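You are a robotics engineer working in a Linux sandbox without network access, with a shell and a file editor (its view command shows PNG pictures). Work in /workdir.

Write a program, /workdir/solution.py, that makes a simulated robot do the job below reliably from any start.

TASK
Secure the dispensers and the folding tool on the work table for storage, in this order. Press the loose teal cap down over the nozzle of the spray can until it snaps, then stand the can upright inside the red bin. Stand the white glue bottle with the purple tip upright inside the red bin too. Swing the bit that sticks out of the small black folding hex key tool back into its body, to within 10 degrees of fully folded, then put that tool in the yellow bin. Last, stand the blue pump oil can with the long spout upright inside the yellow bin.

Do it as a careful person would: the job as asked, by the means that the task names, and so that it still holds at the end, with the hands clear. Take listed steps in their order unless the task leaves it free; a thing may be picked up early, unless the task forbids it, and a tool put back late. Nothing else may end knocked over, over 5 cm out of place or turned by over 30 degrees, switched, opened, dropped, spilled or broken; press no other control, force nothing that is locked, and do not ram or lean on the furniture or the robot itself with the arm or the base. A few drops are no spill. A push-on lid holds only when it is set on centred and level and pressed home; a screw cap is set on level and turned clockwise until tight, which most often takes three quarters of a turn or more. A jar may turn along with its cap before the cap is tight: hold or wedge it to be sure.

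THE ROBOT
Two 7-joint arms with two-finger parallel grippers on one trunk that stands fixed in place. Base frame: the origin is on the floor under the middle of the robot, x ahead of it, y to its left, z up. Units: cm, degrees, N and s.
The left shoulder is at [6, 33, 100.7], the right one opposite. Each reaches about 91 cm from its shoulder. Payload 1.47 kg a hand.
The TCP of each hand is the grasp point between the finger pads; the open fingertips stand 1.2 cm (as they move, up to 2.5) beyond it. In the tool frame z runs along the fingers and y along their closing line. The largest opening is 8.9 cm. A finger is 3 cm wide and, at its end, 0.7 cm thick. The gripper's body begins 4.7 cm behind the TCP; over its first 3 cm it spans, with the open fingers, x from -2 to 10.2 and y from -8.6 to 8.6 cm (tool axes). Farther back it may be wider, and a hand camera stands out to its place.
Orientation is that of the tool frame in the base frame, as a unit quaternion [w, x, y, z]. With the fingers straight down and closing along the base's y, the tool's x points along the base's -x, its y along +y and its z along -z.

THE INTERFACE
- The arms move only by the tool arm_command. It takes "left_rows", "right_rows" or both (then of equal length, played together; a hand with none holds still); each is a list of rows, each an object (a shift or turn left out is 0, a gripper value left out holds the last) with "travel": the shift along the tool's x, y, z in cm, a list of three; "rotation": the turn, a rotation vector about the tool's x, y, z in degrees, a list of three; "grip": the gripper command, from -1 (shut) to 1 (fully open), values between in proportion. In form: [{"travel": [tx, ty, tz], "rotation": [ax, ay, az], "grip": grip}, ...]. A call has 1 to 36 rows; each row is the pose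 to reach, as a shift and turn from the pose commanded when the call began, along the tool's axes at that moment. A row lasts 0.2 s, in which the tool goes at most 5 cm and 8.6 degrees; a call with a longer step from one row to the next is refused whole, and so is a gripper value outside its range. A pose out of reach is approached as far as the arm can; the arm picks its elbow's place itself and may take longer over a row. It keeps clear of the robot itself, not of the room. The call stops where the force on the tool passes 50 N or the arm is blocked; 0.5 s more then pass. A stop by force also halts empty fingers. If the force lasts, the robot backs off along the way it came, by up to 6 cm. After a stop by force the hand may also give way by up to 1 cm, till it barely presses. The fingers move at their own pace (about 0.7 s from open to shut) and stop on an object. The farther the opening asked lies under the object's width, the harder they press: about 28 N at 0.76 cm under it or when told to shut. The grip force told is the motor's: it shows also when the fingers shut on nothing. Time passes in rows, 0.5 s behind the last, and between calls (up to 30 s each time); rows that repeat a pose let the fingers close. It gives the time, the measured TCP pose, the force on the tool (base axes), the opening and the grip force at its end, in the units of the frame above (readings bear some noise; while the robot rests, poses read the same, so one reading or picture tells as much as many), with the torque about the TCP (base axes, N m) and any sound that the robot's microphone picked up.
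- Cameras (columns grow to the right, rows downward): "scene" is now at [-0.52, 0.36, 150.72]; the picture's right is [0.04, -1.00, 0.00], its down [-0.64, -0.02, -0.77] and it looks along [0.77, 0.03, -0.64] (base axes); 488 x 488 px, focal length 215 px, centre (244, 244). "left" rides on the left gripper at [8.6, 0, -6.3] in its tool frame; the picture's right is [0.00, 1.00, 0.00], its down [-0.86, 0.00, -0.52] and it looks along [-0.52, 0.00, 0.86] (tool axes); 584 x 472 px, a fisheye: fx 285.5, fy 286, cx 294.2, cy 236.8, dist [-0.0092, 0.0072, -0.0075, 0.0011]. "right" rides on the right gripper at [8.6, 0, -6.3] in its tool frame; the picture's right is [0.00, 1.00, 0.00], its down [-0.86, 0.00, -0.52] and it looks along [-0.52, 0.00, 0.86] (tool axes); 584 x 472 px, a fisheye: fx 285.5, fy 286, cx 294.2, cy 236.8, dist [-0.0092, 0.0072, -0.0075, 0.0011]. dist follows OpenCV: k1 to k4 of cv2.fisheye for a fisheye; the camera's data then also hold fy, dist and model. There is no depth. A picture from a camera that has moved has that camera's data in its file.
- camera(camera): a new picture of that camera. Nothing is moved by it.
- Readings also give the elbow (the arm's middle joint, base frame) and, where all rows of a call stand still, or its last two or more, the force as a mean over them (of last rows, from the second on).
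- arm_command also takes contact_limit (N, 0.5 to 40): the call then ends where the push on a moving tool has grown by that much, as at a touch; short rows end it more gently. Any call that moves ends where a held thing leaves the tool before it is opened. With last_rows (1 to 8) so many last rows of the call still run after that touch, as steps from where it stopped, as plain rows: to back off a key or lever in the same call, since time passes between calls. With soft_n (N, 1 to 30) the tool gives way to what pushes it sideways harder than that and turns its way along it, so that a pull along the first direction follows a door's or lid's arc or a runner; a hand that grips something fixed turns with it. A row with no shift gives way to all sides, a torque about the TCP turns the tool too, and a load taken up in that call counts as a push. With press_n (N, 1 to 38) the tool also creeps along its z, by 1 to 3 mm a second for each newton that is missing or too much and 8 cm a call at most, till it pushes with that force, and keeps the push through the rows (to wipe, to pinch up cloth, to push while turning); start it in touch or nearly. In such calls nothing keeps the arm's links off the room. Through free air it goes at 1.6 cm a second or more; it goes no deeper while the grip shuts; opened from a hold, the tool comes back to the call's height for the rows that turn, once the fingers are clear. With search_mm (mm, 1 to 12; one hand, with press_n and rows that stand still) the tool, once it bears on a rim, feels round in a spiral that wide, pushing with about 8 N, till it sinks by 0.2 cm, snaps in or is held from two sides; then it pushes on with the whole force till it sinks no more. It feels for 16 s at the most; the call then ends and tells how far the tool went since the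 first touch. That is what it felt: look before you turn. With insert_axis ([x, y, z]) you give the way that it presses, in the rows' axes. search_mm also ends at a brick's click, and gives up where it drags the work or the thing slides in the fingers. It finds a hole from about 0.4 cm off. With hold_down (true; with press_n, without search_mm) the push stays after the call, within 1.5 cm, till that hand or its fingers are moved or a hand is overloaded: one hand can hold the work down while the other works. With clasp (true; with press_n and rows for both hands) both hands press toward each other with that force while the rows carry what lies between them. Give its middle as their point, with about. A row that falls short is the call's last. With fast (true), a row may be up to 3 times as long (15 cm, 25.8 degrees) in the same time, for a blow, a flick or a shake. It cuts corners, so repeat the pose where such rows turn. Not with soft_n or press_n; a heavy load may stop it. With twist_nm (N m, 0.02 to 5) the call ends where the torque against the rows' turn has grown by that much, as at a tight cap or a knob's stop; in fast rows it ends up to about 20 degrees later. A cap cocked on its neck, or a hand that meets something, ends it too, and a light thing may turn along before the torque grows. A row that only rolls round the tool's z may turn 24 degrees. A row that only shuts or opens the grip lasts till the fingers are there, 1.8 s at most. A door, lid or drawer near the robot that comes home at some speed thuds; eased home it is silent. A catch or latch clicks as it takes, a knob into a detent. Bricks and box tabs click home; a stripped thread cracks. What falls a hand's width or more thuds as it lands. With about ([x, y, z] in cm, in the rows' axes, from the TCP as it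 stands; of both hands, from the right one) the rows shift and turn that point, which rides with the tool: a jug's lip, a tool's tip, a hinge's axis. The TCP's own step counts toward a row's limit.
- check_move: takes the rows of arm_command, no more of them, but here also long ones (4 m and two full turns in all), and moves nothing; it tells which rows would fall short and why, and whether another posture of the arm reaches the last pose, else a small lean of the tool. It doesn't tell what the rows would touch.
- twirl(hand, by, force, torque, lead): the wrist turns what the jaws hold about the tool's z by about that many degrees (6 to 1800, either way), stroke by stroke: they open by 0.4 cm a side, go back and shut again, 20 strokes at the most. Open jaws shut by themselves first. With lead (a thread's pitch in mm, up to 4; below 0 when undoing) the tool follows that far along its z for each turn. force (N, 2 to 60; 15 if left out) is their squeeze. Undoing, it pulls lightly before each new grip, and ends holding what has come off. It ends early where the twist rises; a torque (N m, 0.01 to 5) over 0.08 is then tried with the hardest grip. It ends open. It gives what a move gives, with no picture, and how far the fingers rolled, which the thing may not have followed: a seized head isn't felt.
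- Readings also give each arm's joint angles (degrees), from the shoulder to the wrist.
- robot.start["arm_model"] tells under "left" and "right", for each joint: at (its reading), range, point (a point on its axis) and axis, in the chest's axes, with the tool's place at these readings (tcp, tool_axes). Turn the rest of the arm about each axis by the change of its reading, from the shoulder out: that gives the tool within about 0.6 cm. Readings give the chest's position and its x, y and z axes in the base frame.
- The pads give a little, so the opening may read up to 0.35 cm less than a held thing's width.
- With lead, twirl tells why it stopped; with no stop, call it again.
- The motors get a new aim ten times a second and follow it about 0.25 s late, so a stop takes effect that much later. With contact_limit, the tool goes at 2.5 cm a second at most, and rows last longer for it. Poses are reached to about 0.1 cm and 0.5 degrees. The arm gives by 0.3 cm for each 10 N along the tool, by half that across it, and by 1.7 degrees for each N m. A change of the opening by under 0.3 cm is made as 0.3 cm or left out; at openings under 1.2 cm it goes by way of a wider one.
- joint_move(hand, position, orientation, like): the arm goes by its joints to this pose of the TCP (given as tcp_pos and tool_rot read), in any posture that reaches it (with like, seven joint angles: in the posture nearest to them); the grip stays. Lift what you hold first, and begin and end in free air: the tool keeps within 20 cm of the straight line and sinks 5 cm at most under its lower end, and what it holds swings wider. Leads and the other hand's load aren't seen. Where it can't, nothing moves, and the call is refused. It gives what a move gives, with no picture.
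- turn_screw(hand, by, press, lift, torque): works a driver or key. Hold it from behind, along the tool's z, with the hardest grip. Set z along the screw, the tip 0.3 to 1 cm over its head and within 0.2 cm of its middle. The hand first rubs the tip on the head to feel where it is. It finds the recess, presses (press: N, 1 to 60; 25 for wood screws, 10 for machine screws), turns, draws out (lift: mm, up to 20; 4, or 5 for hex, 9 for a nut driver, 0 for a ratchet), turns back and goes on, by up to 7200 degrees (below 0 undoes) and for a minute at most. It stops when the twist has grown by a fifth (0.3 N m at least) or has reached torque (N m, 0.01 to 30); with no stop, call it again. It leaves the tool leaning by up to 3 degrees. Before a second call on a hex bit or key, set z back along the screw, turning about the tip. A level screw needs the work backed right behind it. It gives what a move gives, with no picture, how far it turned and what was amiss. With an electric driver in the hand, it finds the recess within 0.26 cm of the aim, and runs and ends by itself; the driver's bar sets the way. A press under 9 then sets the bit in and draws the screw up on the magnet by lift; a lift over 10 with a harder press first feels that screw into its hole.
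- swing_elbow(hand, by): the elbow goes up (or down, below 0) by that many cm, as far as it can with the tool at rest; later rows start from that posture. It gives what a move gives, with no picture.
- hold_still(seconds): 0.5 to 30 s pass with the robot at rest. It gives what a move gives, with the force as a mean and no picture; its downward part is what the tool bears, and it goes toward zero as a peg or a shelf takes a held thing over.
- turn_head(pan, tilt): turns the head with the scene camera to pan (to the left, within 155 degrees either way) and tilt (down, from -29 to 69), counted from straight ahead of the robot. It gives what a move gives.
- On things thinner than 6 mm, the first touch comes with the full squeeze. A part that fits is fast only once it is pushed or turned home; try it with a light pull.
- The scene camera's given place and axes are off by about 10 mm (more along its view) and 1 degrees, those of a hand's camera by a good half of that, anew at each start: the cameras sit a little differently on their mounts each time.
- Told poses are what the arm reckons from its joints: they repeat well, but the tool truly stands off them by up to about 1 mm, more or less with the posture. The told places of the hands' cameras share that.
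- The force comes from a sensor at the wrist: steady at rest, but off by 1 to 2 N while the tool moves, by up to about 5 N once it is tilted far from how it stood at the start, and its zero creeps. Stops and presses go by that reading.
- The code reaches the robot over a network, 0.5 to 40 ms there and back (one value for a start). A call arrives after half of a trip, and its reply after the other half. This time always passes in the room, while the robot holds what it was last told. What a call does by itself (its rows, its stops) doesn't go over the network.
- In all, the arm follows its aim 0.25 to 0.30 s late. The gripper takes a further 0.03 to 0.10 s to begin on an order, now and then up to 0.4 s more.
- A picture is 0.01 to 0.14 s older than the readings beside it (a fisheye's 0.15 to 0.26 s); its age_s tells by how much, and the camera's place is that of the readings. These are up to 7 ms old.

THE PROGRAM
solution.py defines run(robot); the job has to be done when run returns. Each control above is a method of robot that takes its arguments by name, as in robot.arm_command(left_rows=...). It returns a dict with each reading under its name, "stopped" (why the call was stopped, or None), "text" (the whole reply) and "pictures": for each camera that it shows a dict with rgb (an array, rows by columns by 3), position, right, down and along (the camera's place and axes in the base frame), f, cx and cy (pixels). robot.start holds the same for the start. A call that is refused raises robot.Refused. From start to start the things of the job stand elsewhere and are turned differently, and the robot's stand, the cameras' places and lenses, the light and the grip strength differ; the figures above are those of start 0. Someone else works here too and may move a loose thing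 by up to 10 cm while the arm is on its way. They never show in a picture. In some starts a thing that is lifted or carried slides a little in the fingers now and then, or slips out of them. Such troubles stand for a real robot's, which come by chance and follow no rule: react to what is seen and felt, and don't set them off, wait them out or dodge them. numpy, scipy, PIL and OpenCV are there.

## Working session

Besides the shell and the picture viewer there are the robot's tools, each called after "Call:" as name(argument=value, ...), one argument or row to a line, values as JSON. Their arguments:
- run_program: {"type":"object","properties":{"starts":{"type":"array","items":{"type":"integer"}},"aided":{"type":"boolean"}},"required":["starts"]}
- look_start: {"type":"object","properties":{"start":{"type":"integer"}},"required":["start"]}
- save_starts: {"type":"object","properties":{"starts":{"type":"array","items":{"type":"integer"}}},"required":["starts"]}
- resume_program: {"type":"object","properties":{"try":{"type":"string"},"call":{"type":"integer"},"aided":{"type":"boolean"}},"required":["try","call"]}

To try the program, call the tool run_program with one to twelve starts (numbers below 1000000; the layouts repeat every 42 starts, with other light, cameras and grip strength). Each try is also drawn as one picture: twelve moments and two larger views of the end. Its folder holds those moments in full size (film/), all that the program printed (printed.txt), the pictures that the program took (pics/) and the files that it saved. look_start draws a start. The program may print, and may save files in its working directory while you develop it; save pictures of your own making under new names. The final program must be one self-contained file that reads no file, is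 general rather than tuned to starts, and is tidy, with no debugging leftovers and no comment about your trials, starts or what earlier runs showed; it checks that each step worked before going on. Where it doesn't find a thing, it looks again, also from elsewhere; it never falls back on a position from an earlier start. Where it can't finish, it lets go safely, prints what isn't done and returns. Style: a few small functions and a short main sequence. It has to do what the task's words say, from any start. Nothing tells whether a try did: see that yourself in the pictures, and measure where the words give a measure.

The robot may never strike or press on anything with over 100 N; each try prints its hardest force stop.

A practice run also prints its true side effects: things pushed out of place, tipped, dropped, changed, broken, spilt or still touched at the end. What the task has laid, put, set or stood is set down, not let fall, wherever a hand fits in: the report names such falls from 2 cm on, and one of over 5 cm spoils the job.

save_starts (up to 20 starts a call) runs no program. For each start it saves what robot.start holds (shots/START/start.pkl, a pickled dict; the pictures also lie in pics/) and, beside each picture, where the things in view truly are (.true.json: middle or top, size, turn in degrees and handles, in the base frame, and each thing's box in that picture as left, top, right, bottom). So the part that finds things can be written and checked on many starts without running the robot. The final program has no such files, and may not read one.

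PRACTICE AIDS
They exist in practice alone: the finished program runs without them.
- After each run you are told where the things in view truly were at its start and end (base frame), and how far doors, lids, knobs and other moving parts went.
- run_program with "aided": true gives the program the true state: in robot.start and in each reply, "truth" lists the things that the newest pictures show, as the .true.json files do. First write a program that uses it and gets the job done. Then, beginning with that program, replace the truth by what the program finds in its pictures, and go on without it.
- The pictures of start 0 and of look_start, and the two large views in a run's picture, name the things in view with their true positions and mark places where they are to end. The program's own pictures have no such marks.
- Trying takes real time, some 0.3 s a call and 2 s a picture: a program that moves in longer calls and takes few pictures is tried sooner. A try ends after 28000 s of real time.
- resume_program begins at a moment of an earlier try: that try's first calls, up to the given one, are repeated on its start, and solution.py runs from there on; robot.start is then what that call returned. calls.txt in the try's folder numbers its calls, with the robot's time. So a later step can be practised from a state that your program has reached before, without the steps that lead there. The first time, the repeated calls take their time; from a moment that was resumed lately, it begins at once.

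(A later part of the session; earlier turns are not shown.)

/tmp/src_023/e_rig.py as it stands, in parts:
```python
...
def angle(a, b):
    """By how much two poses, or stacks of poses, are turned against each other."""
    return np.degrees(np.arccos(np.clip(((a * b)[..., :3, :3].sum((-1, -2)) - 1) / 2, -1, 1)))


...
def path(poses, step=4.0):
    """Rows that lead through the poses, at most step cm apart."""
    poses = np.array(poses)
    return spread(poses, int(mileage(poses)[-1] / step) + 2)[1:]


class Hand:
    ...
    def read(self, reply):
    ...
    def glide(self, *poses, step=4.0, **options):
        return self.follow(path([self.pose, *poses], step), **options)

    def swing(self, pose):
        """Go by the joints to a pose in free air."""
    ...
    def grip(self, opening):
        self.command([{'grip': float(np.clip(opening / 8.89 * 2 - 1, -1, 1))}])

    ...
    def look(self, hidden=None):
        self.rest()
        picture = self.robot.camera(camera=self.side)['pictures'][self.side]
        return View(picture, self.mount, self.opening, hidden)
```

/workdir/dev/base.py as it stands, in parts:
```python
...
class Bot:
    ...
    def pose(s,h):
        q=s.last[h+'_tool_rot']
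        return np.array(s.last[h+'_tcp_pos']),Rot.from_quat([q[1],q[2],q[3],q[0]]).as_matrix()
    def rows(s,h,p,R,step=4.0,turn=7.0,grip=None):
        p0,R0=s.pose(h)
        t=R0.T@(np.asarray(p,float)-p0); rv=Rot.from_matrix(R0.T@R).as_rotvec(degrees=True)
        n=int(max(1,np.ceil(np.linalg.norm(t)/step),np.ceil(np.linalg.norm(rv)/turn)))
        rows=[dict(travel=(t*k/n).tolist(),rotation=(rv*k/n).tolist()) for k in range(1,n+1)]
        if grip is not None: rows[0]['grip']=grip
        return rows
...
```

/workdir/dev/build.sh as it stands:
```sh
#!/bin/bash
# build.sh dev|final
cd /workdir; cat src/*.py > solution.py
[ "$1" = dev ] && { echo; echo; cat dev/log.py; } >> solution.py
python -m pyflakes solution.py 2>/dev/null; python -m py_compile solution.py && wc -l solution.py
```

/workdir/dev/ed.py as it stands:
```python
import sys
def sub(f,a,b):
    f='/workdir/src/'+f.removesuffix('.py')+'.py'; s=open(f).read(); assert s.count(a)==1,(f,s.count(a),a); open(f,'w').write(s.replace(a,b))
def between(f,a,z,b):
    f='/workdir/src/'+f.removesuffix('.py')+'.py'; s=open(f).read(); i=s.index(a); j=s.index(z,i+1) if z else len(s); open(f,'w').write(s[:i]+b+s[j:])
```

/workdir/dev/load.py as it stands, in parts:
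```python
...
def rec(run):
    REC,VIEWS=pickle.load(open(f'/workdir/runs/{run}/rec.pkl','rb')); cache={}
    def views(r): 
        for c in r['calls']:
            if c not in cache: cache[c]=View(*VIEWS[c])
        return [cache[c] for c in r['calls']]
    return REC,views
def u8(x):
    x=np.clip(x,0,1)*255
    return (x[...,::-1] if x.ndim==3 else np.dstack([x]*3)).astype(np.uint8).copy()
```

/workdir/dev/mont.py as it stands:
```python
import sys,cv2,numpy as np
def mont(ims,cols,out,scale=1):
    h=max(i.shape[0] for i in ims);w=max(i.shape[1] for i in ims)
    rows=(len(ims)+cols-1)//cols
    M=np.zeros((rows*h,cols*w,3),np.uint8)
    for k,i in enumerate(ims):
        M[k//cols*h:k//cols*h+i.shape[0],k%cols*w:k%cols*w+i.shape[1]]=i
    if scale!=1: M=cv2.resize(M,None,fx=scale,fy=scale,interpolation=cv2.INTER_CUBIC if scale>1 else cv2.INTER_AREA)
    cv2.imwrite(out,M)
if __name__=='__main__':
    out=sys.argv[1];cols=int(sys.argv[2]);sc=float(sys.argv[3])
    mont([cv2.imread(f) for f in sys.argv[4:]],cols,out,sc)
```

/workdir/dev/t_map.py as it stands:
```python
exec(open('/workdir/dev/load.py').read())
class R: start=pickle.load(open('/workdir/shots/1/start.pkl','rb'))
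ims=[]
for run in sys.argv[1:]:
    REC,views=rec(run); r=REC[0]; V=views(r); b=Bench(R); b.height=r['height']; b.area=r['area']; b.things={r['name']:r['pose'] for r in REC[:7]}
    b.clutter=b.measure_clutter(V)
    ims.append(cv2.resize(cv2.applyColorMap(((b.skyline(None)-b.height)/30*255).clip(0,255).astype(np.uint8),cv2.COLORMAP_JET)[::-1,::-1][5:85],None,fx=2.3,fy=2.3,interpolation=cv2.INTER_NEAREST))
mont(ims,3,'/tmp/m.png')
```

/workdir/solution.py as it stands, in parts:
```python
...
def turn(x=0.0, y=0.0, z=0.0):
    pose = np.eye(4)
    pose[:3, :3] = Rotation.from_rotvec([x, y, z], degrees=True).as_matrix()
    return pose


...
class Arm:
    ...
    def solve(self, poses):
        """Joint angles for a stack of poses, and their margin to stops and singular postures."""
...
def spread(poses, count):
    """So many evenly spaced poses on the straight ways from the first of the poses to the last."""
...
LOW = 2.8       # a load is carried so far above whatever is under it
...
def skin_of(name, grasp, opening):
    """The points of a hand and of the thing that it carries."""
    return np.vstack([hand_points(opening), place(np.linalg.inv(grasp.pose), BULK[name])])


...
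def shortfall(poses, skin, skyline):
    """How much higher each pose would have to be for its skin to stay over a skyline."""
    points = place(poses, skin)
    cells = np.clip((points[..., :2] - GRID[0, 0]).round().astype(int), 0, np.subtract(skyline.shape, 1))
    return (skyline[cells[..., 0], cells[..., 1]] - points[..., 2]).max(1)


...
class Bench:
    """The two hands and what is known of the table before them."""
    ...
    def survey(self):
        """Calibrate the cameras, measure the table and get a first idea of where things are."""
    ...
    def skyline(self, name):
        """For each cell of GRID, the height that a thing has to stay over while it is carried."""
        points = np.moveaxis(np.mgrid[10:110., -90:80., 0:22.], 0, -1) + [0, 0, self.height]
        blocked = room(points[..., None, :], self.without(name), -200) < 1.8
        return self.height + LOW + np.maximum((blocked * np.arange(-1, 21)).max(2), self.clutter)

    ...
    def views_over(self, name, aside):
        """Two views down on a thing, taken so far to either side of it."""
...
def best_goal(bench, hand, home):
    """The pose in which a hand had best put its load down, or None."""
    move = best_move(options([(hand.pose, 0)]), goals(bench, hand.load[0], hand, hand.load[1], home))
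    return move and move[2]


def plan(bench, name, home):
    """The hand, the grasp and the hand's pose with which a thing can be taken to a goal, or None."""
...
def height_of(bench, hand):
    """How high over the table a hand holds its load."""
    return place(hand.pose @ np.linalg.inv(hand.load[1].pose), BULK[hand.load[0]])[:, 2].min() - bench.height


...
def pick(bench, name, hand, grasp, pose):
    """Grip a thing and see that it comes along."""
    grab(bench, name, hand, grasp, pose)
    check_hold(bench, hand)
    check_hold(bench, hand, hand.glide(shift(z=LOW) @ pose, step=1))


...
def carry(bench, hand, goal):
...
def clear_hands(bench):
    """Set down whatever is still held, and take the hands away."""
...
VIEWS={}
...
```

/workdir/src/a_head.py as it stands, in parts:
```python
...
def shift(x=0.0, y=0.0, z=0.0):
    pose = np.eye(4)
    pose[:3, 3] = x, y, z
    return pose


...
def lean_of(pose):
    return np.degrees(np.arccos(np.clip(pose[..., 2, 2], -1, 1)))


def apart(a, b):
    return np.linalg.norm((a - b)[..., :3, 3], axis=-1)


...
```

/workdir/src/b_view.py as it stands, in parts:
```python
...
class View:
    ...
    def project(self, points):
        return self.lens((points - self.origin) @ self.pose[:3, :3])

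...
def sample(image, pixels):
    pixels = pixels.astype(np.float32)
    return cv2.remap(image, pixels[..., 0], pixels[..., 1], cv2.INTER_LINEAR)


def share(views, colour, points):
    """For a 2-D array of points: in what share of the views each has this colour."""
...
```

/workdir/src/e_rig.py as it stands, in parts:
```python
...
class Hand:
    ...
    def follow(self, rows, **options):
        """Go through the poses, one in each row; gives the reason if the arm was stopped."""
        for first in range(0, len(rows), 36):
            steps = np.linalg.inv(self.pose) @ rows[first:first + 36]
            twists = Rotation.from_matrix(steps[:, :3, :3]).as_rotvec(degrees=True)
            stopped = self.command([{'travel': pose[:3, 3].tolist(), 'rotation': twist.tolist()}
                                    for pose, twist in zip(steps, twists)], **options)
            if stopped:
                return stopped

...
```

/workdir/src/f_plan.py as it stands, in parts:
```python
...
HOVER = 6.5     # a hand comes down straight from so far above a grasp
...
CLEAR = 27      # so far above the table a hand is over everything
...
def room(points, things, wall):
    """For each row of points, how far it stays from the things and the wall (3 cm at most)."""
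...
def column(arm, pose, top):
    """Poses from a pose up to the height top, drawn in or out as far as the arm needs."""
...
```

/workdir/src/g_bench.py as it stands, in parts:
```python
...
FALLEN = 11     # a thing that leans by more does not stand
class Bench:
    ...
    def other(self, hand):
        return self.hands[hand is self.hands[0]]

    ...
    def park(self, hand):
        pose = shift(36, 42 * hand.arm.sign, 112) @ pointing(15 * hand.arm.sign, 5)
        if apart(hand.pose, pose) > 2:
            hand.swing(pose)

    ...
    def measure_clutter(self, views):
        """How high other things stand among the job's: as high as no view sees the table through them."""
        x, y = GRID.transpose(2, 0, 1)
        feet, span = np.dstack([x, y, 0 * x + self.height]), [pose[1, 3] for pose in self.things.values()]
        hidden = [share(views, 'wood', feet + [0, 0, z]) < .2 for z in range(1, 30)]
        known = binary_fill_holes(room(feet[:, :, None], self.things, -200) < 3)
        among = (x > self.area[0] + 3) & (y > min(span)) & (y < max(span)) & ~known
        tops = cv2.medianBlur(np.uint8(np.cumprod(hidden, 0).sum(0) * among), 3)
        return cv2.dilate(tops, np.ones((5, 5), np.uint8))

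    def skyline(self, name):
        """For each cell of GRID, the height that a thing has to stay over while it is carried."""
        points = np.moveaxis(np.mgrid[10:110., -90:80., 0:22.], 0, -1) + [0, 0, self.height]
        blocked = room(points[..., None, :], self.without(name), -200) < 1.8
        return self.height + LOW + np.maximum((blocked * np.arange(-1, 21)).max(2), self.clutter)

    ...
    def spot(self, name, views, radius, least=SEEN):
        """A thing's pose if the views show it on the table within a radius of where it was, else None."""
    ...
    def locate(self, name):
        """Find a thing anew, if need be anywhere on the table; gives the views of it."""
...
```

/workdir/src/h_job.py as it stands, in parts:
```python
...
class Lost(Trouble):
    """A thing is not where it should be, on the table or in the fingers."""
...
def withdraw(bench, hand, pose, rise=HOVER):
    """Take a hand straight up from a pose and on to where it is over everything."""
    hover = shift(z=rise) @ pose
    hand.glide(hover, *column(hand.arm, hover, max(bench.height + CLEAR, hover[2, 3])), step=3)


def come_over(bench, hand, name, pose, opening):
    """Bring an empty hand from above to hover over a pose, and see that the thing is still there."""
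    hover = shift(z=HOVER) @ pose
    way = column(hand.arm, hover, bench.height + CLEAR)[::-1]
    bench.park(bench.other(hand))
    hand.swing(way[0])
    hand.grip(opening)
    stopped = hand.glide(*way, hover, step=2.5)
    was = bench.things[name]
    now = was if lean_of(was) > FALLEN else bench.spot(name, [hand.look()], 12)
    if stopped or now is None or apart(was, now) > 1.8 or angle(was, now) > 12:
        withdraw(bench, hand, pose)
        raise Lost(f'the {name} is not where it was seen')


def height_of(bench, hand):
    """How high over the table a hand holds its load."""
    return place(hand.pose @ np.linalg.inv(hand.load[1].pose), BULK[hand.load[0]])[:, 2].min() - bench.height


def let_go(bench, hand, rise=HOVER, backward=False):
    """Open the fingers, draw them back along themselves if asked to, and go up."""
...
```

View /tmp/m.png

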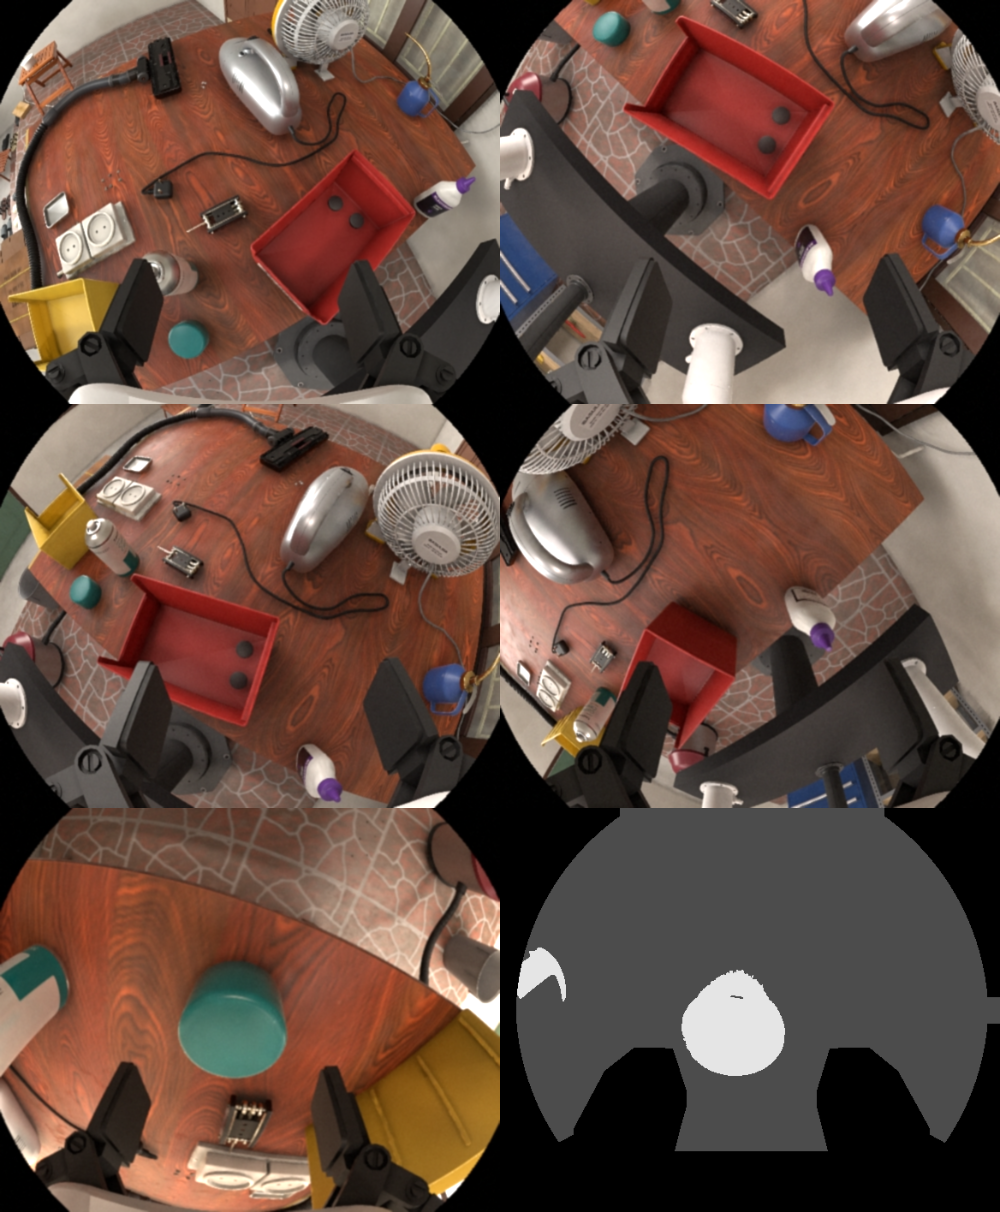

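```bash
cd /workdir; cat > /tmp/t.py <<'EOF'
exec(open('/workdir/dev/load.py').read())
class R: start=pickle.load(open('/workdir/shots/1/start.pkl','rb'))
REC,views=rec('026_start18'); r=REC[0]; V=views(r); H=r['height']
np.set_printoptions(linewidth=250)
x,z=np.meshgrid(np.arange(56,92,1.),np.arange(24,-1,-1.5))
for y in (-7,-10):
    print(y,(share(V,'wood',np.dstack([x,0*x+y,z+H]))*10).astype(int),sep='\n')
ims=[]
for v in V:
    c=np.array([73.4,-9.3,H+8]); 
    if sample(v.seen,v.project(c[None,None]))[0,0]<.5: continue
    im=u8(v.rgb*1.3); im[v.masks['wood']>0]//=2
    for xx in (60,65,70,75,80,85):
        for zz in (0,8,16): cv2.circle(im,tuple(int(k) for k in v.project(np.array([[xx,-9.3,H+zz]]))[0]),2,(0,255,0) if xx!=70 else (255,0,255),-1)
    p=v.project(c[None])[0]; M=np.array([[1.6,0,150-1.6*p[0]],[0,1.6,150-1.6*p[1]]]); ims.append(cv2.warpAffine(im,M,(300,300)))
mont(ims,4,'/tmp/m.png')
EOF
python /tmp/t.py
```

```text
-7
[[7 6 5 5 5 7 6 3 6 3 3 1 4 4 4 4 4 4 4 4 9 9 9 4 4 4 4 4 4 4 4 4 4 0 0 0]
 [9 8 6 6 6 7 6 6 6 6 6 5 3 3 4 4 4 4 4 4 9 9 9 9 9 9 4 4 4 9 9 9 4 4 4 4]
 [9 8 8 6 6 8 8 5 5 7 7 9 6 2 2 3 5 9 9 9 9 9 9 9 9 9 9 9 8 4 4 4 9 9 4 4]
 [9 8 8 9 8 8 8 8 8 7 8 7 7 3 3 3 3 3 0 4 4 4 4 7 9 9 9 9 9 9 9 4 4 4 4 9]
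 [9 8 8 9 9 8 8 8 7 4 6 6 4 4 4 4 3 3 3 2 0 0 0 4 4 4 9 9 9 9 9 9 9 9 3 0]
 [8 8 8 9 9 9 8 8 6 6 6 4 4 5 3 2 2 2 3 3 3 0 0 0 0 1 4 4 4 9 9 9 9 9 9 9]
 [9 9 9 9 9 9 9 8 6 6 5 4 4 3 3 3 1 0 0 0 0 0 0 0 0 0 0 0 2 4 4 4 9 9 9 9]
 [9 9 9 9 9 9 9 9 6 5 4 4 3 3 0 0 0 1 1 0 0 0 0 0 0 0 0 0 0 0 0 4 4 4 9 9]
 [9 9 9 9 9 9 9 9 9 5 6 5 4 1 0 0 0 0 0 0 0 0 0 0 0 0 0 0 0 0 0 0 0 1 4 4]
 [9 9 9 9 9 9 9 9 9 8 4 6 3 0 0 0 0 0 0 0 0 0 0 0 0 0 0 0 0 0 0 0 0 0 0 0]
 [9 9 9 9 9 9 9 9 9 9 7 3 2 3 1 0 0 0 0 0 0 0 0 0 0 0 0 0 0 0 0 0 0 0 0 0]
 [8 8 9 9 9 9 7 8 9 9 9 7 0 3 3 3 0 0 0 0 0 0 0 0 0 0 0 0 0 0 0 0 0 0 0 0]
 [7 7 8 9 9 8 9 9 9 8 7 6 6 3 4 4 2 0 0 0 0 0 0 0 0 0 0 0 0 0 0 0 0 0 0 0]
 [6 8 9 9 9 9 9 9 9 9 9 9 9 5 3 3 1 1 0 0 0 0 0 0 0 0 0 0 0 0 0 0 0 0 0 0]
 [5 8 9 9 9 9 9 9 9 9 9 6 6 5 3 1 1 1 1 0 0 0 0 0 0 0 0 0 0 0 0 0 0 0 0 0]
 [6 7 9 9 9 9 9 9 9 9 9 9 9 9 4 2 1 1 1 1 0 0 0 0 0 0 0 0 0 0 0 0 0 0 0 0]
 [6 6 9 9 9 9 9 9 9 9 9 9 9 9 9 5 3 0 1 1 0 0 0 0 0 0 0 0 0 0 0 0 0 0 0 0]]
-10
[[7 8 8 7 3 2 2 3 2 0 0 0 0 0 0 0 0 0 4 4 4 4 4 4 4 5 4 9 4 4 4 0 0 0 7 0]
 [9 6 8 8 6 6 5 2 6 3 3 3 3 3 3 0 0 0 0 0 4 4 4 4 9 9 9 4 4 7 9 4 4 4 5 0]
 [8 6 6 8 6 8 6 6 4 3 3 3 3 3 3 3 3 0 0 0 0 0 3 4 7 9 9 9 9 5 5 4 8 9 6 4]
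 [7 6 6 6 8 8 8 6 6 5 5 6 6 6 3 3 3 3 0 0 0 0 0 0 5 9 9 9 9 9 9 9 4 9 4 9]
 [9 9 9 9 9 6 8 8 5 6 6 4 5 5 2 2 0 0 0 0 0 0 2 4 4 4 4 9 9 9 9 9 9 9 7 4]
 [9 9 9 9 9 9 6 8 8 6 4 4 3 3 3 3 1 0 0 0 0 0 0 0 0 2 3 4 4 9 9 9 9 9 9 9]
 [8 9 9 9 9 9 9 6 8 8 5 4 2 2 2 3 0 0 0 0 0 0 0 0 0 0 0 0 0 0 1 7 9 9 9 9]
 [9 9 9 9 9 9 9 9 5 6 8 4 2 2 0 0 0 0 0 0 0 0 0 0 0 0 0 0 0 0 0 0 3 6 9 9]
 [9 9 9 9 9 9 9 9 9 5 8 8 2 0 0 0 0 0 0 1 1 1 0 0 0 0 0 0 0 0 0 0 0 0 0 1]
 [8 9 9 9 9 9 9 9 9 9 6 6 6 4 0 0 0 1 0 0 0 0 0 0 0 0 0 0 0 0 0 0 0 0 0 0]
 [8 8 9 9 9 9 9 9 9 9 9 6 6 2 0 0 0 0 0 0 0 0 0 0 0 0 0 0 0 0 0 0 0 0 0 0]
 [7 9 9 9 9 9 9 9 9 7 8 6 1 2 1 0 0 0 0 0 0 0 0 0 0 0 0 0 0 0 0 0 0 0 0 0]
 [7 9 9 9 9 9 9 9 9 9 9 9 0 0 0 1 1 0 0 0 0 0 0 0 0 0 0 0 0 0 0 0 0 0 0 0]
 [6 7 9 9 9 9 9 9 9 9 9 9 9 0 0 1 1 1 0 0 0 0 0 0 0 0 0 0 0 0 0 0 0 0 0 0]
 [5 6 9 9 9 8 9 9 9 9 9 9 7 7 3 1 2 1 1 0 0 0 0 0 0 0 0 0 0 0 0 0 0 0 0 0]
 [4 6 9 9 9 8 9 9 9 9 9 9 9 8 6 3 3 3 2 2 1 1 1 0 0 0 0 0 0 0 0 0 0 0 0 0]
 [3 7 7 9 9 9 8 9 9 9 9 8 8 8 7 7 3 3 4 4 4 2 1 1 1 1 1 0 0 0 0 0 0 0 0 0]]
```

View /tmp/m.png

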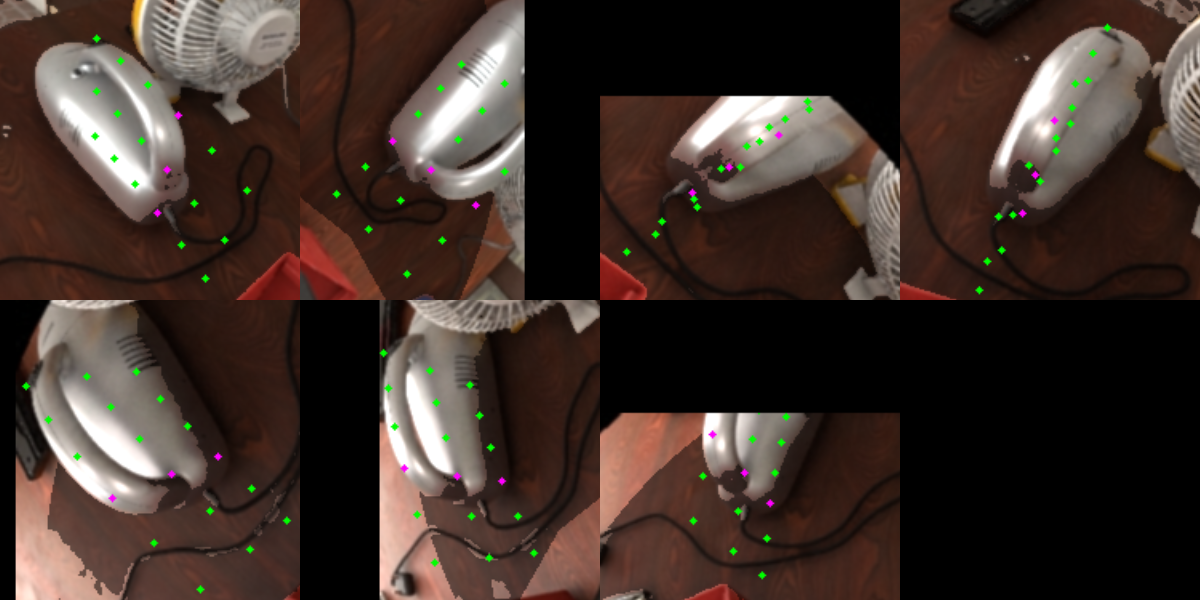

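```bash
cd /workdir; cat > /tmp/e.py <<'EOF'
exec(open('/workdir/dev/ed.py').read())
between('g_bench',"        hidden = [share(views, 'wood', feet","    def skyline","""        hidden = np.array([share(views, 'wood', feet + [0, 0, z]) < .3 for z in range(1, 30)])
        known = binary_fill_holes(room(feet[:, :, None], self.things, -200) < 3)
        among = (x > self.area[0] + 3) & (y > min(span)) & (y < max(span)) & ~known
        tops = np.maximum(np.cumprod(hidden, 0).sum(0), 1.2 * hidden[:17].sum(0)) * among
        return cv2.dilate(cv2.medianBlur(np.uint8(tops), 3), np.ones((7, 7), np.uint8))

""")
between('h_job',"def come_over(","def height_of",'''def come_over(bench, hand, name, pose, opening):
    """Bring an empty hand from above to hover over a pose, and see that the thing is still there."""
    def stays(now):
        return now is not None and apart(was, now) < 1.8 and angle(was, now) < 12

    was, hover = bench.things[name], shift(z=HOVER) @ pose
    way = column(hand.arm, hover, bench.height + CLEAR)[::-1]
    for sure in lean_of(was) > FALLEN, True:
        bench.park(bench.other(hand))
        hand.swing(way[0])
        hand.grip(opening)
        stopped = hand.glide(*way, hover, step=2.5)
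        if not stopped and (sure or stays(bench.spot(name, [hand.look()], 12))):
            return
        withdraw(bench, hand, pose)
        bench.locate(name)
        if stopped or not stays(bench.things[name]):
            raise Lost(f'the {name} is not where it was seen')


''')
sub('e_rig',"""        for first in range(0, len(rows), 36):
            steps = np.linalg.inv(self.pose) @ rows[first:first + 36]
""","""        for first in range(0, len(rows), 32):
            lead = path([self.pose, rows[first]], 4.5)[:-1]
            steps = np.linalg.inv(self.pose) @ np.concatenate([lead, rows[first:first + 32]])
""")
EOF
python /tmp/e.py; dev/build.sh final; python dev/t_map.py 026_start{0,14,17,18,19,20,21,22,23,24} 022_start{1,2}
```

```text
1463 solution.py
```

View /tmp/m.png

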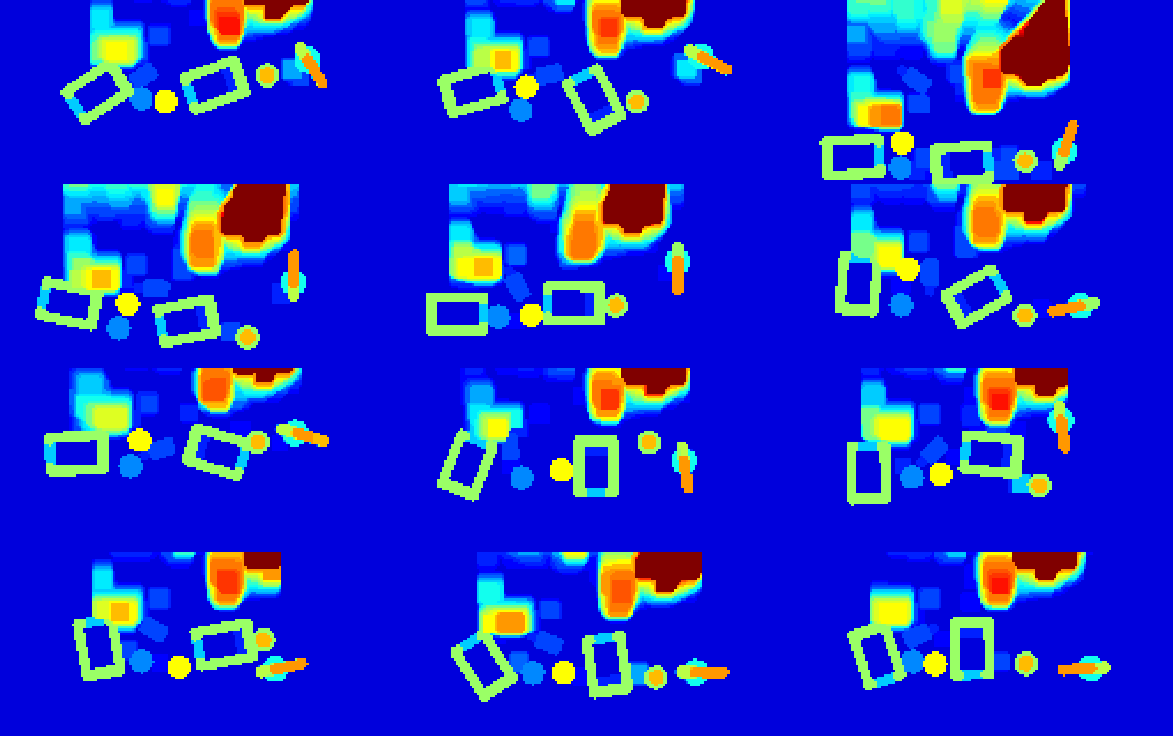

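```bash
cd /workdir; cat > dev/drop2.py <<'EOF'

# experiment: drop the cap and the tool, and look at them
def _drop(b,name,rng):
    T=TRUTH[name]; b.things[name]=shift(*T['centre'][:2],b.height)@turn(z=T['yaw']+90)
    if T['tilt']>10 or True:
        p=b.spot(name,b.views_over(name,6.5),8,.3)
        if p is not None and lean_of(p)<5: b.things[name]=p
    found=plan(b,name,False)
    if not found: print(name,'no plan'); return False
    h,g=found[:2]; pick(b,name,*found); goal=best_goal(b,h,False); carry(b,h,shift(z=LOW)@goal)
    for _ in range(200):
        P=shift(z=rng.uniform(5,14))@goal@turn(*rng.normal(0,[25,60,20])*[1,1,1])
        lean=lean_of(P@np.linalg.inv(g.pose))
        if 50<lean<110 and h.arm.solve(spread(np.array([h.pose,P]),6))[1].min()>5 and shortfall(P[None],skin_of(name,g,g.width+2),b.skyline(name))[0]<0: break
    else: P=shift(z=18)@goal
    h.glide(shift(z=P[2,3]-h.pose[2,3])@h.pose,P); z=height_of(b,h)
    h.grip(8.8); h.robot.hold_still(seconds=3); h.load=None; withdraw(b,h,h.pose)
    b.things[name]=shift(*h.pose[:2,3],b.height); b.views_over(name,6.5)
    T=TRUTH[name]; b.things[name]=shift(*T['centre'][:2],b.height)
    V=b.views_over(name,6.5)+b.views_over(name,11); T=TRUTH[name]
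    for v in V: VIEWS[v.call]=(v.args[0],v.mount,*v.args[2:])
    REC.append(dict(name=name,drop=True,calls=[v.call for v in V],height=b.height,front=b.area[0],truth=dict(TRUTH),t=T,true=None,things=dict(b.things)))
    print(name,f'from {z:.0f} lean {lean:.0f} ->',T['tilt'],T['centre'],'moved',np.round(np.array(T['centre'][:2])-P[:2,3]),TRUTH.get('bit',{}).get('now') if name=='tool' else '')
    return T['tilt']<15 or T['tilt']>165
def _run(robot):
    b=Bench(robot); b.survey(); rng=np.random.default_rng(int(abs(b.things['glue'][1,3])*1000))
    for name in ('tool','cap'):
        for k in range(3):
            try:
                if not _drop(b,name,rng): break
            except Trouble as e:
                print(name,'trouble',e); clear_hands(b); break
EOF
dev/build.sh dev; cat dev/drop2.py >> solution.py
```

```text
1564 solution.py
```

Call:
run_program(
  starts=[3,4,9,10,18,19],
  aided=true,
)

```text
start 3: the program ran to its end; ended at 150 s after 118 calls; force stops 0; side effects: multitool was dropped, not set down; folding hex key tool was let fall 15 cm into its place; picture: runs/027_start3/film.png
truly, at the start (base frame, cm): contact cleaner can middle [53.8, 13.2, 79.6], turned -88.0 degrees; glue bottle middle [65.5, -27.8, 80.2], turned -102.0 degrees; folding hex key tool middle [70.9, 14.0, 72.6], turned -122.0 degrees; parts bin middle [58.3, 44.1, 77.7], turned 23.0 degrees; oil can middle [59.9, -47.2, 80.8], turned -8.0 degrees; parts bin middle [61.0, -7.9, 77.7], turned 163.0 degrees
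truly, at the end (base frame, cm): contact cleaner can middle [53.8, 13.2, 79.6], turned -88.0 degrees; parts bin top [61.0, -8.0, 71.9], turned 163.0 degrees; glue bottle middle [65.5, -27.8, 80.2], turned -102.0 degrees; fold-out cross-head bit middle [66.3, 5.4, 73.3], turned to 180.0 degrees (shut 0.0, open 180.0); folding hex key tool middle [61.3, 7.0, 73.5], turned 8.0 degrees; parts bin middle [58.3, 44.1, 77.7], turned 22.0 degrees; oil can middle [59.9, -47.2, 80.8], turned -8.0 degrees; parts bin top [58.3, 44.1, 71.9], turned 22.0 degrees; lid middle [63.5, 28.5, 74.7], turned 43.0 degrees; parts bin middle [61.0, -8.0, 77.7], turned 163.0 degrees; black hand vacuum plug middle [84.5, 15.0, 73.4], turned -25.0 degrees; grey fan plug middle [55.0, -72.5, 93.0], turned 180.0 degrees; spare nozzle wheel middle [56.7, -15.2, 72.4], turned 163.0 degrees; spare nozzle wheel middle [62.1, -16.2, 72.4], turned 163.0 degrees
truly, parts that move: fold-out cross-head bit turns from 0 (shut) to 180 (open) degrees: 178 at the start, 178 to 180 on the way, 180 at the end; six millimetre hex key turns from 0 (shut) to 180 (open) degrees: 0 at the start, 0 to 10.5 on the way, 10.5 at the end; five millimetre hex key turns from 0 (shut) to 180 (open) degrees: 0 at the start, 0 to 10.9 on the way, 10.9 at the end; two millimetre hex key turns from 0 (shut) to 180 (open) degrees: 0 at the start, 0 to 12.6 on the way, 12.6 at the end; fan rotor turns from 0 (shut) to 360 (open) degrees: -0 at the start, -0 to -0 on the way, -0 at the end; hand vacuum switch turns from -11 (shut) to 11 (open) degrees: -11 at the start, -11 to -11 on the way, -11 at the end; four millimetre hex key turns from 0 (shut) to 180 (open) degrees: 0 at the start, 0 to 13.2 on the way, 13.2 at the end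; three millimetre hex key turns from 0 (shut) to 180 (open) degrees: 0 at the start, 0 to 9.1 on the way, 9.1 at the end
tool from 18 lean 83 -> 90 [61.3, 7.0, 73.5] moved [-6. -8.] 180.0
cap from 8 lean 50 -> 90 [63.5, 28.5, 74.7] moved [-4. 14.]

start 4: the program ran to its end; ended at 243 s after 192 calls; force stops 0; side effects: contact cleaner/cap on the floor; multitool was dropped, not set down; folding hex key tool was let fall 14 cm into its place; picture: runs/027_start4/film.png
truly, at the start (base frame, cm): contact cleaner can middle [70.5, 23.6, 79.6], turned -85.0 degrees; glue bottle middle [67.3, -23.9, 80.2], turned 168.0 degrees; fold-out cross-head bit middle [56.2, 13.8, 72.5], turned to 178.0 degrees (shut 0.0, open 180.0); folding hex key tool middle [53.6, 18.4, 72.6], turned -149.0 degrees; parts bin middle [63.1, 47.8, 77.7], turned 38.0 degrees; oil can middle [58.2, -50.8, 80.8], turned -131.0 degrees; parts bin middle [65.4, -3.4, 77.7], turned 8.0 degrees
truly, at the end (base frame, cm): contact cleaner can middle [70.5, 23.6, 79.6], turned -85.0 degrees; parts bin top [65.7, -4.5, 71.9], turned 8.0 degrees; glue bottle middle [67.3, -23.9, 80.2], turned 168.0 degrees; fold-out cross-head bit middle [62.2, 18.9, 72.8], turned to 168.2 degrees (shut 0.0, open 180.0); folding hex key tool middle [59.5, 23.4, 72.6], turned 28.0 degrees; parts bin middle [63.1, 47.8, 77.7], turned 38.0 degrees; oil can middle [58.2, -50.8, 80.8], turned -131.0 degrees; parts bin top [63.1, 47.8, 71.9], turned 38.0 degrees; spare nozzle wheel middle [61.0, 3.0, 72.4], turned 8.0 degrees; parts bin middle [65.7, -4.5, 77.7], turned 8.0 degrees; two millimetre hex key middle [59.7, 21.1, 72.5], turned to 3.4 degrees (shut 0.0, open 180.0); four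 millimetre hex key middle [57.7, 24.8, 72.7], turned to 4.2 degrees (shut 0.0, open 180.0); spare nozzle wheel middle [66.4, 4.4, 72.4], turned 8.0 degrees; three millimetre hex key middle [61.3, 22.0, 72.6], turned to 3.9 degrees (shut 0.0, open 180.0); five millimetre hex key middle [58.2, 25.1, 72.6], turned to 3.8 degrees (shut 0.0, open 180.0); six millimetre hex key middle [59.0, 25.6, 72.6], turned to 3.0 degrees (shut 0.0, open 180.0)
truly, parts that move: fold-out cross-head bit turns from 0 (shut) to 180 (open) degrees: 178 at the start, 168.2 to 180 on the way, 168.2 at the end; four millimetre hex key turns from 0 (shut) to 180 (open) degrees: 0 at the start, 0 to 6.1 on the way, 4.2 at the end; five millimetre hex key turns from 0 (shut) to 180 (open) degrees: 0 at the start, 0 to 5.3 on the way, 3.8 at the end; six millimetre hex key turns from 0 (shut) to 180 (open) degrees: 0 at the start, 0 to 5.3 on the way, 3 at the end; three millimetre hex key turns from 0 (shut) to 180 (open) degrees: 0 at the start, 0 to 4.5 on the way, 3.9 at the end; fan rotor turns from 0 (shut) to 360 (open) degrees: -0 at the start, -0 to -0 on the way, -0 at the end; two millimetre hex key turns from 0 (shut) to 180 (open) degrees: 0 at the start, 0 to 3.8 on the way, 3.4 at the end
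tool from 9 lean 54 -> 1 [60.9, 14.5, 72.6] moved [ 3. -4.] 179.6
tool from 11 lean 54 -> 179 [55.3, 11.6, 72.6] moved [-3. -7.] 180.0
tool from 12 lean 53 -> 179 [59.5, 23.4, 72.6] moved [2. 6.] 168.2
cap from 13 lean 55 -> 55 [57.7, 15.8, 88.1] moved [-0.  1.]

start 9: the program ran to its end; ended at 188 s after 143 calls; force stops 0; side effects: contact cleaner/cap on the floor; multitool was dropped, not set down; folding hex key tool was let fall 11 cm into its place; picture: runs/027_start9/film.png
truly, at the start (base frame, cm): contact cleaner can middle [51.4, 12.7, 79.6], turned -137.0 degrees; glue bottle middle [59.7, -26.9, 80.2], turned -22.0 degrees; folding hex key tool middle [65.7, 17.4, 72.6], turned 167.0 degrees; parts bin middle [56.2, 45.2, 77.7], turned 0.0 degrees; oil can middle [58.2, -52.8, 80.8], turned 71.0 degrees; parts bin top [56.2, 45.2, 71.9], turned 0.0 degrees; lid middle [52.0, 23.0, 73.8], turned 90.0 degrees; parts bin middle [58.0, -10.0, 77.7], turned 180.0 degrees
truly, at the end (base frame, cm): contact cleaner can middle [51.4, 12.7, 79.6], turned -137.0 degrees; parts bin top [58.0, -10.0, 71.9], turned 180.0 degrees; glue bottle middle [59.7, -26.9, 80.2], turned -22.0 degrees; fold-out cross-head bit middle [55.2, 28.5, 72.5], turned to 176.4 degrees (shut 0.0, open 180.0); folding hex key tool middle [56.5, 23.4, 72.6], turned -168.0 degrees; parts bin middle [56.2, 45.2, 77.7], turned 0.0 degrees; oil can middle [58.2, -52.8, 80.8], turned 71.0 degrees; parts bin top [56.2, 45.2, 71.9], turned 0.0 degrees; grey fan plug middle [50.0, -72.5, 93.0], turned 180.0 degrees
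truly, parts that move: fold-out cross-head bit turns from 0 (shut) to 180 (open) degrees: 178 at the start, 175.5 to 178 on the way, 176.4 at the end; six millimetre hex key turns from 0 (shut) to 180 (open) degrees: 0 at the start, 0 to 0 on the way, -0 at the end; five millimetre hex key turns from 0 (shut) to 180 (open) degrees: 0 at the start, 0 to 0 on the way, 0 at the end; three millimetre hex key turns from 0 (shut) to 180 (open) degrees: 0 at the start, 0 to 0 on the way, -0 at the end; two millimetre hex key turns from 0 (shut) to 180 (open) degrees: 0 at the start, 0 to 0 on the way, 0 at the end; hand vacuum switch turns from -11 (shut) to 11 (open) degrees: -11 at the start, -11 to -11 on the way, -11 at the end; dust cup release button slides from 0 (shut) to 3 (open) mm: -0 at the start, -0 to -0 on the way, -0 at the end; fan rotor turns from 0 (shut) to 360 (open) degrees: -0 at the start, -0 to -0 on the way, -0 at the end
tool from 11 lean 77 -> 179 [56.5, 23.4, 72.6] moved [-7. 12.] 176.4
tool no plan
cap trouble the cap cannot be found

start 10: the program ran to its end; ended at 210 s after 167 calls; force stops 0; side effects: multitool was dropped, not set down; folding hex key tool was let fall 12 cm into its place; picture: runs/027_start10/film.png
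truly, at the start (base frame, cm): contact cleaner can middle [60.2, 6.7, 79.6], turned 130.0 degrees; parts bin top [65.2, -8.8, 71.9], turned 82.0 degrees; glue bottle middle [58.9, -36.7, 80.2], turned 79.0 degrees; folding hex key tool middle [71.9, 18.1, 72.6], turned -45.0 degrees; parts bin middle [64.1, 38.6, 77.7], turned -33.0 degrees; oil can middle [74.0, -32.8, 80.8], turned 100.0 degrees; parts bin top [64.1, 38.6, 71.9], turned -33.0 degrees; parts bin middle [65.2, -8.8, 77.7], turned 82.0 degrees
truly, at the end (base frame, cm): contact cleaner can middle [60.2, 6.7, 79.6], turned 130.0 degrees; parts bin top [65.2, -8.8, 71.9], turned 82.0 degrees; glue bottle middle [58.9, -36.7, 80.2], turned 79.0 degrees; fold-out cross-head bit middle [74.4, 6.7, 72.4], turned to 175.4 degrees (shut 0.0, open 180.0); folding hex key tool middle [70.7, 3.0, 72.6], turned -43.0 degrees; parts bin middle [64.1, 38.6, 77.7], turned -33.0 degrees; oil can middle [74.0, -32.8, 80.8], turned 100.0 degrees; parts bin top [64.1, 38.6, 71.9], turned -33.0 degrees; lid middle [80.8, 43.4, 73.8], turned -153.0 degrees; steel parts dish middle [100.0, 37.5, 72.3], turned 94.0 degrees; grit crumb middle [97.6, 21.1, 71.8], turned -130.0 degrees; black hand vacuum plug middle [89.5, 10.0, 73.4], turned -25.0 degrees; three millimetre hex key middle [72.8, 3.9, 72.2], turned to 18.9 degrees (shut 0.0, open 180.0); five millimetre hex key middle [69.0, 1.6, 72.4], turned to 15.9 degrees (shut 0.0, open 180.0); six millimetre hex key middle [69.7, 1.0, 72.6], turned to 7.4 degrees (shut 0.0, open 180.0)
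truly, parts that move: fold-out cross-head bit turns from 0 (shut) to 180 (open) degrees: 178 at the start, 174.5 to 178 on the way, 175.4 at the end; six millimetre hex key turns from 0 (shut) to 180 (open) degrees: 0 at the start, 0 to 14.5 on the way, 7.4 at the end; five millimetre hex key turns from 0 (shut) to 180 (open) degrees: 0 at the start, 0 to 15.9 on the way, 15.9 at the end; four millimetre hex key turns from 0 (shut) to 180 (open) degrees: 0 at the start, 0 to 19 on the way, 19 at the end; two millimetre hex key turns from 0 (shut) to 180 (open) degrees: 0 at the start, 0 to 16 on the way, 16 at the end; three millimetre hex key turns from 0 (shut) to 180 (open) degrees: 0 at the start, 0 to 18.9 on the way, 18.9 at the end
tool from 18 lean 53 -> 1 [72.6, 15.5, 72.6] moved [-1. -0.] 174.6
tool from 9 lean 50 -> 1 [70.7, 3.0, 72.6] moved [-2. -8.] 175.4
tool no plan
cap from 12 lean 59 -> 180 [80.8, 43.4, 73.8] moved [11. 28.] 
cap no plan

start 18: the program ran to its end; ended at 312 s after 248 calls; force stops 0; side effects: contact cleaner/cap on the floor; multitool was dropped, not set down; folding hex key tool was let fall 13 cm into its place; picture: runs/027_start18/film.png
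truly, at the start (base frame, cm): contact cleaner can middle [52.7, 24.0, 79.6], turned 59.0 degrees; parts bin top [45.2, -1.7, 71.9], turned -168.0 degrees; glue bottle middle [37.9, -28.2, 80.2], turned -151.0 degrees; folding hex key tool middle [59.0, 11.6, 72.6], turned -2.0 degrees; parts bin middle [52.6, 49.5, 77.7], turned 168.0 degrees; oil can middle [64.7, -48.2, 80.8], turned 177.0 degrees; parts bin top [52.6, 49.5, 71.9], turned 168.0 degrees; lid middle [42.0, 28.0, 73.8], turned 90.0 degrees; parts bin middle [45.2, -1.7, 77.7], turned -168.0 degrees; spare nozzle wheel middle [45.0, -10.1, 72.4], turned -168.0 degrees; spare nozzle wheel middle [50.2, -8.3, 72.4], turned -168.0 degrees
truly, at the end (base frame, cm): contact cleaner can middle [52.7, 24.0, 79.6], turned 59.0 degrees; parts bin top [43.7, -1.8, 71.9], turned -161.0 degrees; glue bottle middle [37.9, -28.2, 80.2], turned -151.0 degrees; fold-out cross-head bit middle [56.7, 10.8, 73.7], turned to 143.9 degrees (shut 0.0, open 180.0); folding hex key tool middle [54.6, 15.4, 73.5], turned -7.0 degrees; parts bin middle [52.6, 49.5, 77.7], turned 168.0 degrees; oil can middle [64.7, -48.2, 80.8], turned 177.0 degrees; parts bin top [52.6, 49.5, 71.9], turned 168.0 degrees; grey fan plug middle [40.0, -67.5, 93.0], turned 180.0 degrees
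truly, parts that move: fold-out cross-head bit turns from 0 (shut) to 180 (open) degrees: 178 at the start, 140.7 to 178 on the way, 143.9 at the end; five millimetre hex key turns from 0 (shut) to 180 (open) degrees: 0 at the start, 0 to 2.4 on the way, 0 at the end; six millimetre hex key turns from 0 (shut) to 180 (open) degrees: 0 at the start, 0 to 1.5 on the way, 0 at the end; four millimetre hex key turns from 0 (shut) to 180 (open) degrees: 0 at the start, 0 to 2.3 on the way, 0.3 at the end; hand vacuum switch turns from -11 (shut) to 11 (open) degrees: -11 at the start, -11 to -11 on the way, -11 at the end; fan rotor turns from 0 (shut) to 360 (open) degrees: -0 at the start, -0 to -0 on the way, -0 at the end; three millimetre hex key turns from 0 (shut) to 180 (open) degrees: 0 at the start, 0 to 0 on the way, 0 at the end; two millimetre hex key turns from 0 (shut) to 180 (open) degrees: 0 at the start, 0 to 0.1 on the way, 0 at the end
tool from 11 lean 51 -> 179 [64.7, 20.9, 72.6] moved [6. 8.] 177.9
tool from 12 lean 51 -> 179 [57.6, 7.9, 72.6] moved [-1. -4.] 140.7
tool from 11 lean 60 -> 90 [54.6, 15.4, 73.5] moved [-4.  3.] 143.9
cap from 18 lean 140 -> 0 [42.9, 21.1, 91.8] moved [-0.  0.] 
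cap trouble the cap cannot be found

start 19: the program ran to its end; ended at 369 s after 277 calls; force stops 0; side effects: contact cleaner/cap was dropped, not set down; multitool was dropped, not set down; folding hex key tool was let fall 10 cm into its place; picture: runs/027_start19/film.png
truly, at the start (base frame, cm): contact cleaner can middle [47.8, 18.7, 79.6], turned 33.0 degrees; parts bin top [53.0, 0.0, 71.9], turned -180.0 degrees; glue bottle middle [52.0, -18.1, 80.2], turned 98.0 degrees; folding hex key tool middle [59.9, 24.3, 72.6], turned -62.0 degrees; parts bin middle [48.4, 51.1, 77.7], turned 0.0 degrees; oil can middle [68.2, -44.8, 80.8], turned 1.0 degrees; parts bin top [48.4, 51.1, 71.9], turned 0.0 degrees; lid middle [47.0, 33.0, 73.8], turned 90.0 degrees; parts bin middle [53.0, 0.0, 77.7], turned -180.0 degrees; six millimetre hex key middle [58.3, 22.8, 72.7], turned to 0.0 degrees (shut 0.0, open 180.0); spare nozzle wheel middle [51.0, -8.2, 72.4], turned -180.0 degrees; spare nozzle wheel middle [56.5, -7.5, 72.4], turned -180.0 degrees
truly, at the end (base frame, cm): contact cleaner can middle [47.3, 18.7, 79.6], turned 33.0 degrees; parts bin top [52.8, -0.5, 71.9], turned -180.0 degrees; glue bottle middle [52.0, -18.1, 80.2], turned 98.0 degrees; fold-out cross-head bit middle [56.2, 21.2, 73.7], turned to 179.1 degrees (shut 0.0, open 180.0); folding hex key tool middle [54.4, 16.2, 73.5], turned 86.0 degrees; parts bin middle [48.4, 51.1, 77.7], turned 0.0 degrees; oil can middle [68.2, -44.8, 80.8], turned 1.0 degrees; parts bin top [48.4, 51.1, 71.9], turned 0.0 degrees; lid middle [57.1, 33.4, 73.8], turned 34.0 degrees; grey fan plug middle [45.0, -62.5, 93.0], turned -180.0 degrees; parts bin middle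 [52.8, -0.5, 77.7], turned -180.0 degrees; black hand vacuum plug middle [74.5, 25.0, 73.4], turned -25.0 degrees; spare nozzle wheel middle [50.8, -8.6, 72.4], turned -180.0 degrees; spare nozzle wheel middle [56.4, -7.8, 72.4], turned -180.0 degrees; hand vacuum cord middle [72.6, -2.5, 72.1]; grit crumb middle [82.8, 33.5, 71.8], turned 107.0 degrees
truly, parts that move: six millimetre hex key turns from 0 (shut) to 180 (open) degrees: 0 at the start, 0 to 14.3 on the way, 14.3 at the end; fold-out cross-head bit turns from 0 (shut) to 180 (open) degrees: 178 at the start, 172.3 to 179.1 on the way, 179.1 at the end; five millimetre hex key turns from 0 (shut) to 180 (open) degrees: 0 at the start, 0 to 18.6 on the way, 18.6 at the end; fan rotor turns from 0 (shut) to 360 (open) degrees: -0 at the start, -0 to -0 on the way, -0 at the end; four millimetre hex key turns from 0 (shut) to 180 (open) degrees: 0 at the start, 0 to 18.7 on the way, 18.7 at the end; three millimetre hex key turns from 0 (shut) to 180 (open) degrees: 0 at the start, 0 to 13 on the way, 13 at the end; two millimetre hex key turns from 0 (shut) to 180 (open) degrees: 0 at the start, 0 to 18 on the way, 18 at the end
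tool from 11 lean 53 -> 1 [57.2, 27.1, 72.6] moved [-1.  3.] 172.3
tool from 18 lean 98 -> 1 [62.7, 14.6, 72.6] moved [  4. -10.] 173.1
tool from 8 lean 51 -> 90 [54.4, 16.2, 73.5] moved [-3. -4.] 179.1
cap from 18 lean 47 -> 0 [58.0, 26.9, 73.8] moved [ 0. -0.] 
cap from 18 lean 37 -> 0 [60.0, 47.5, 73.8] moved [ 2. 24.] 
cap from 18 lean 122 -> 180 [57.1, 33.4, 73.8] moved [-4.  9.]
```

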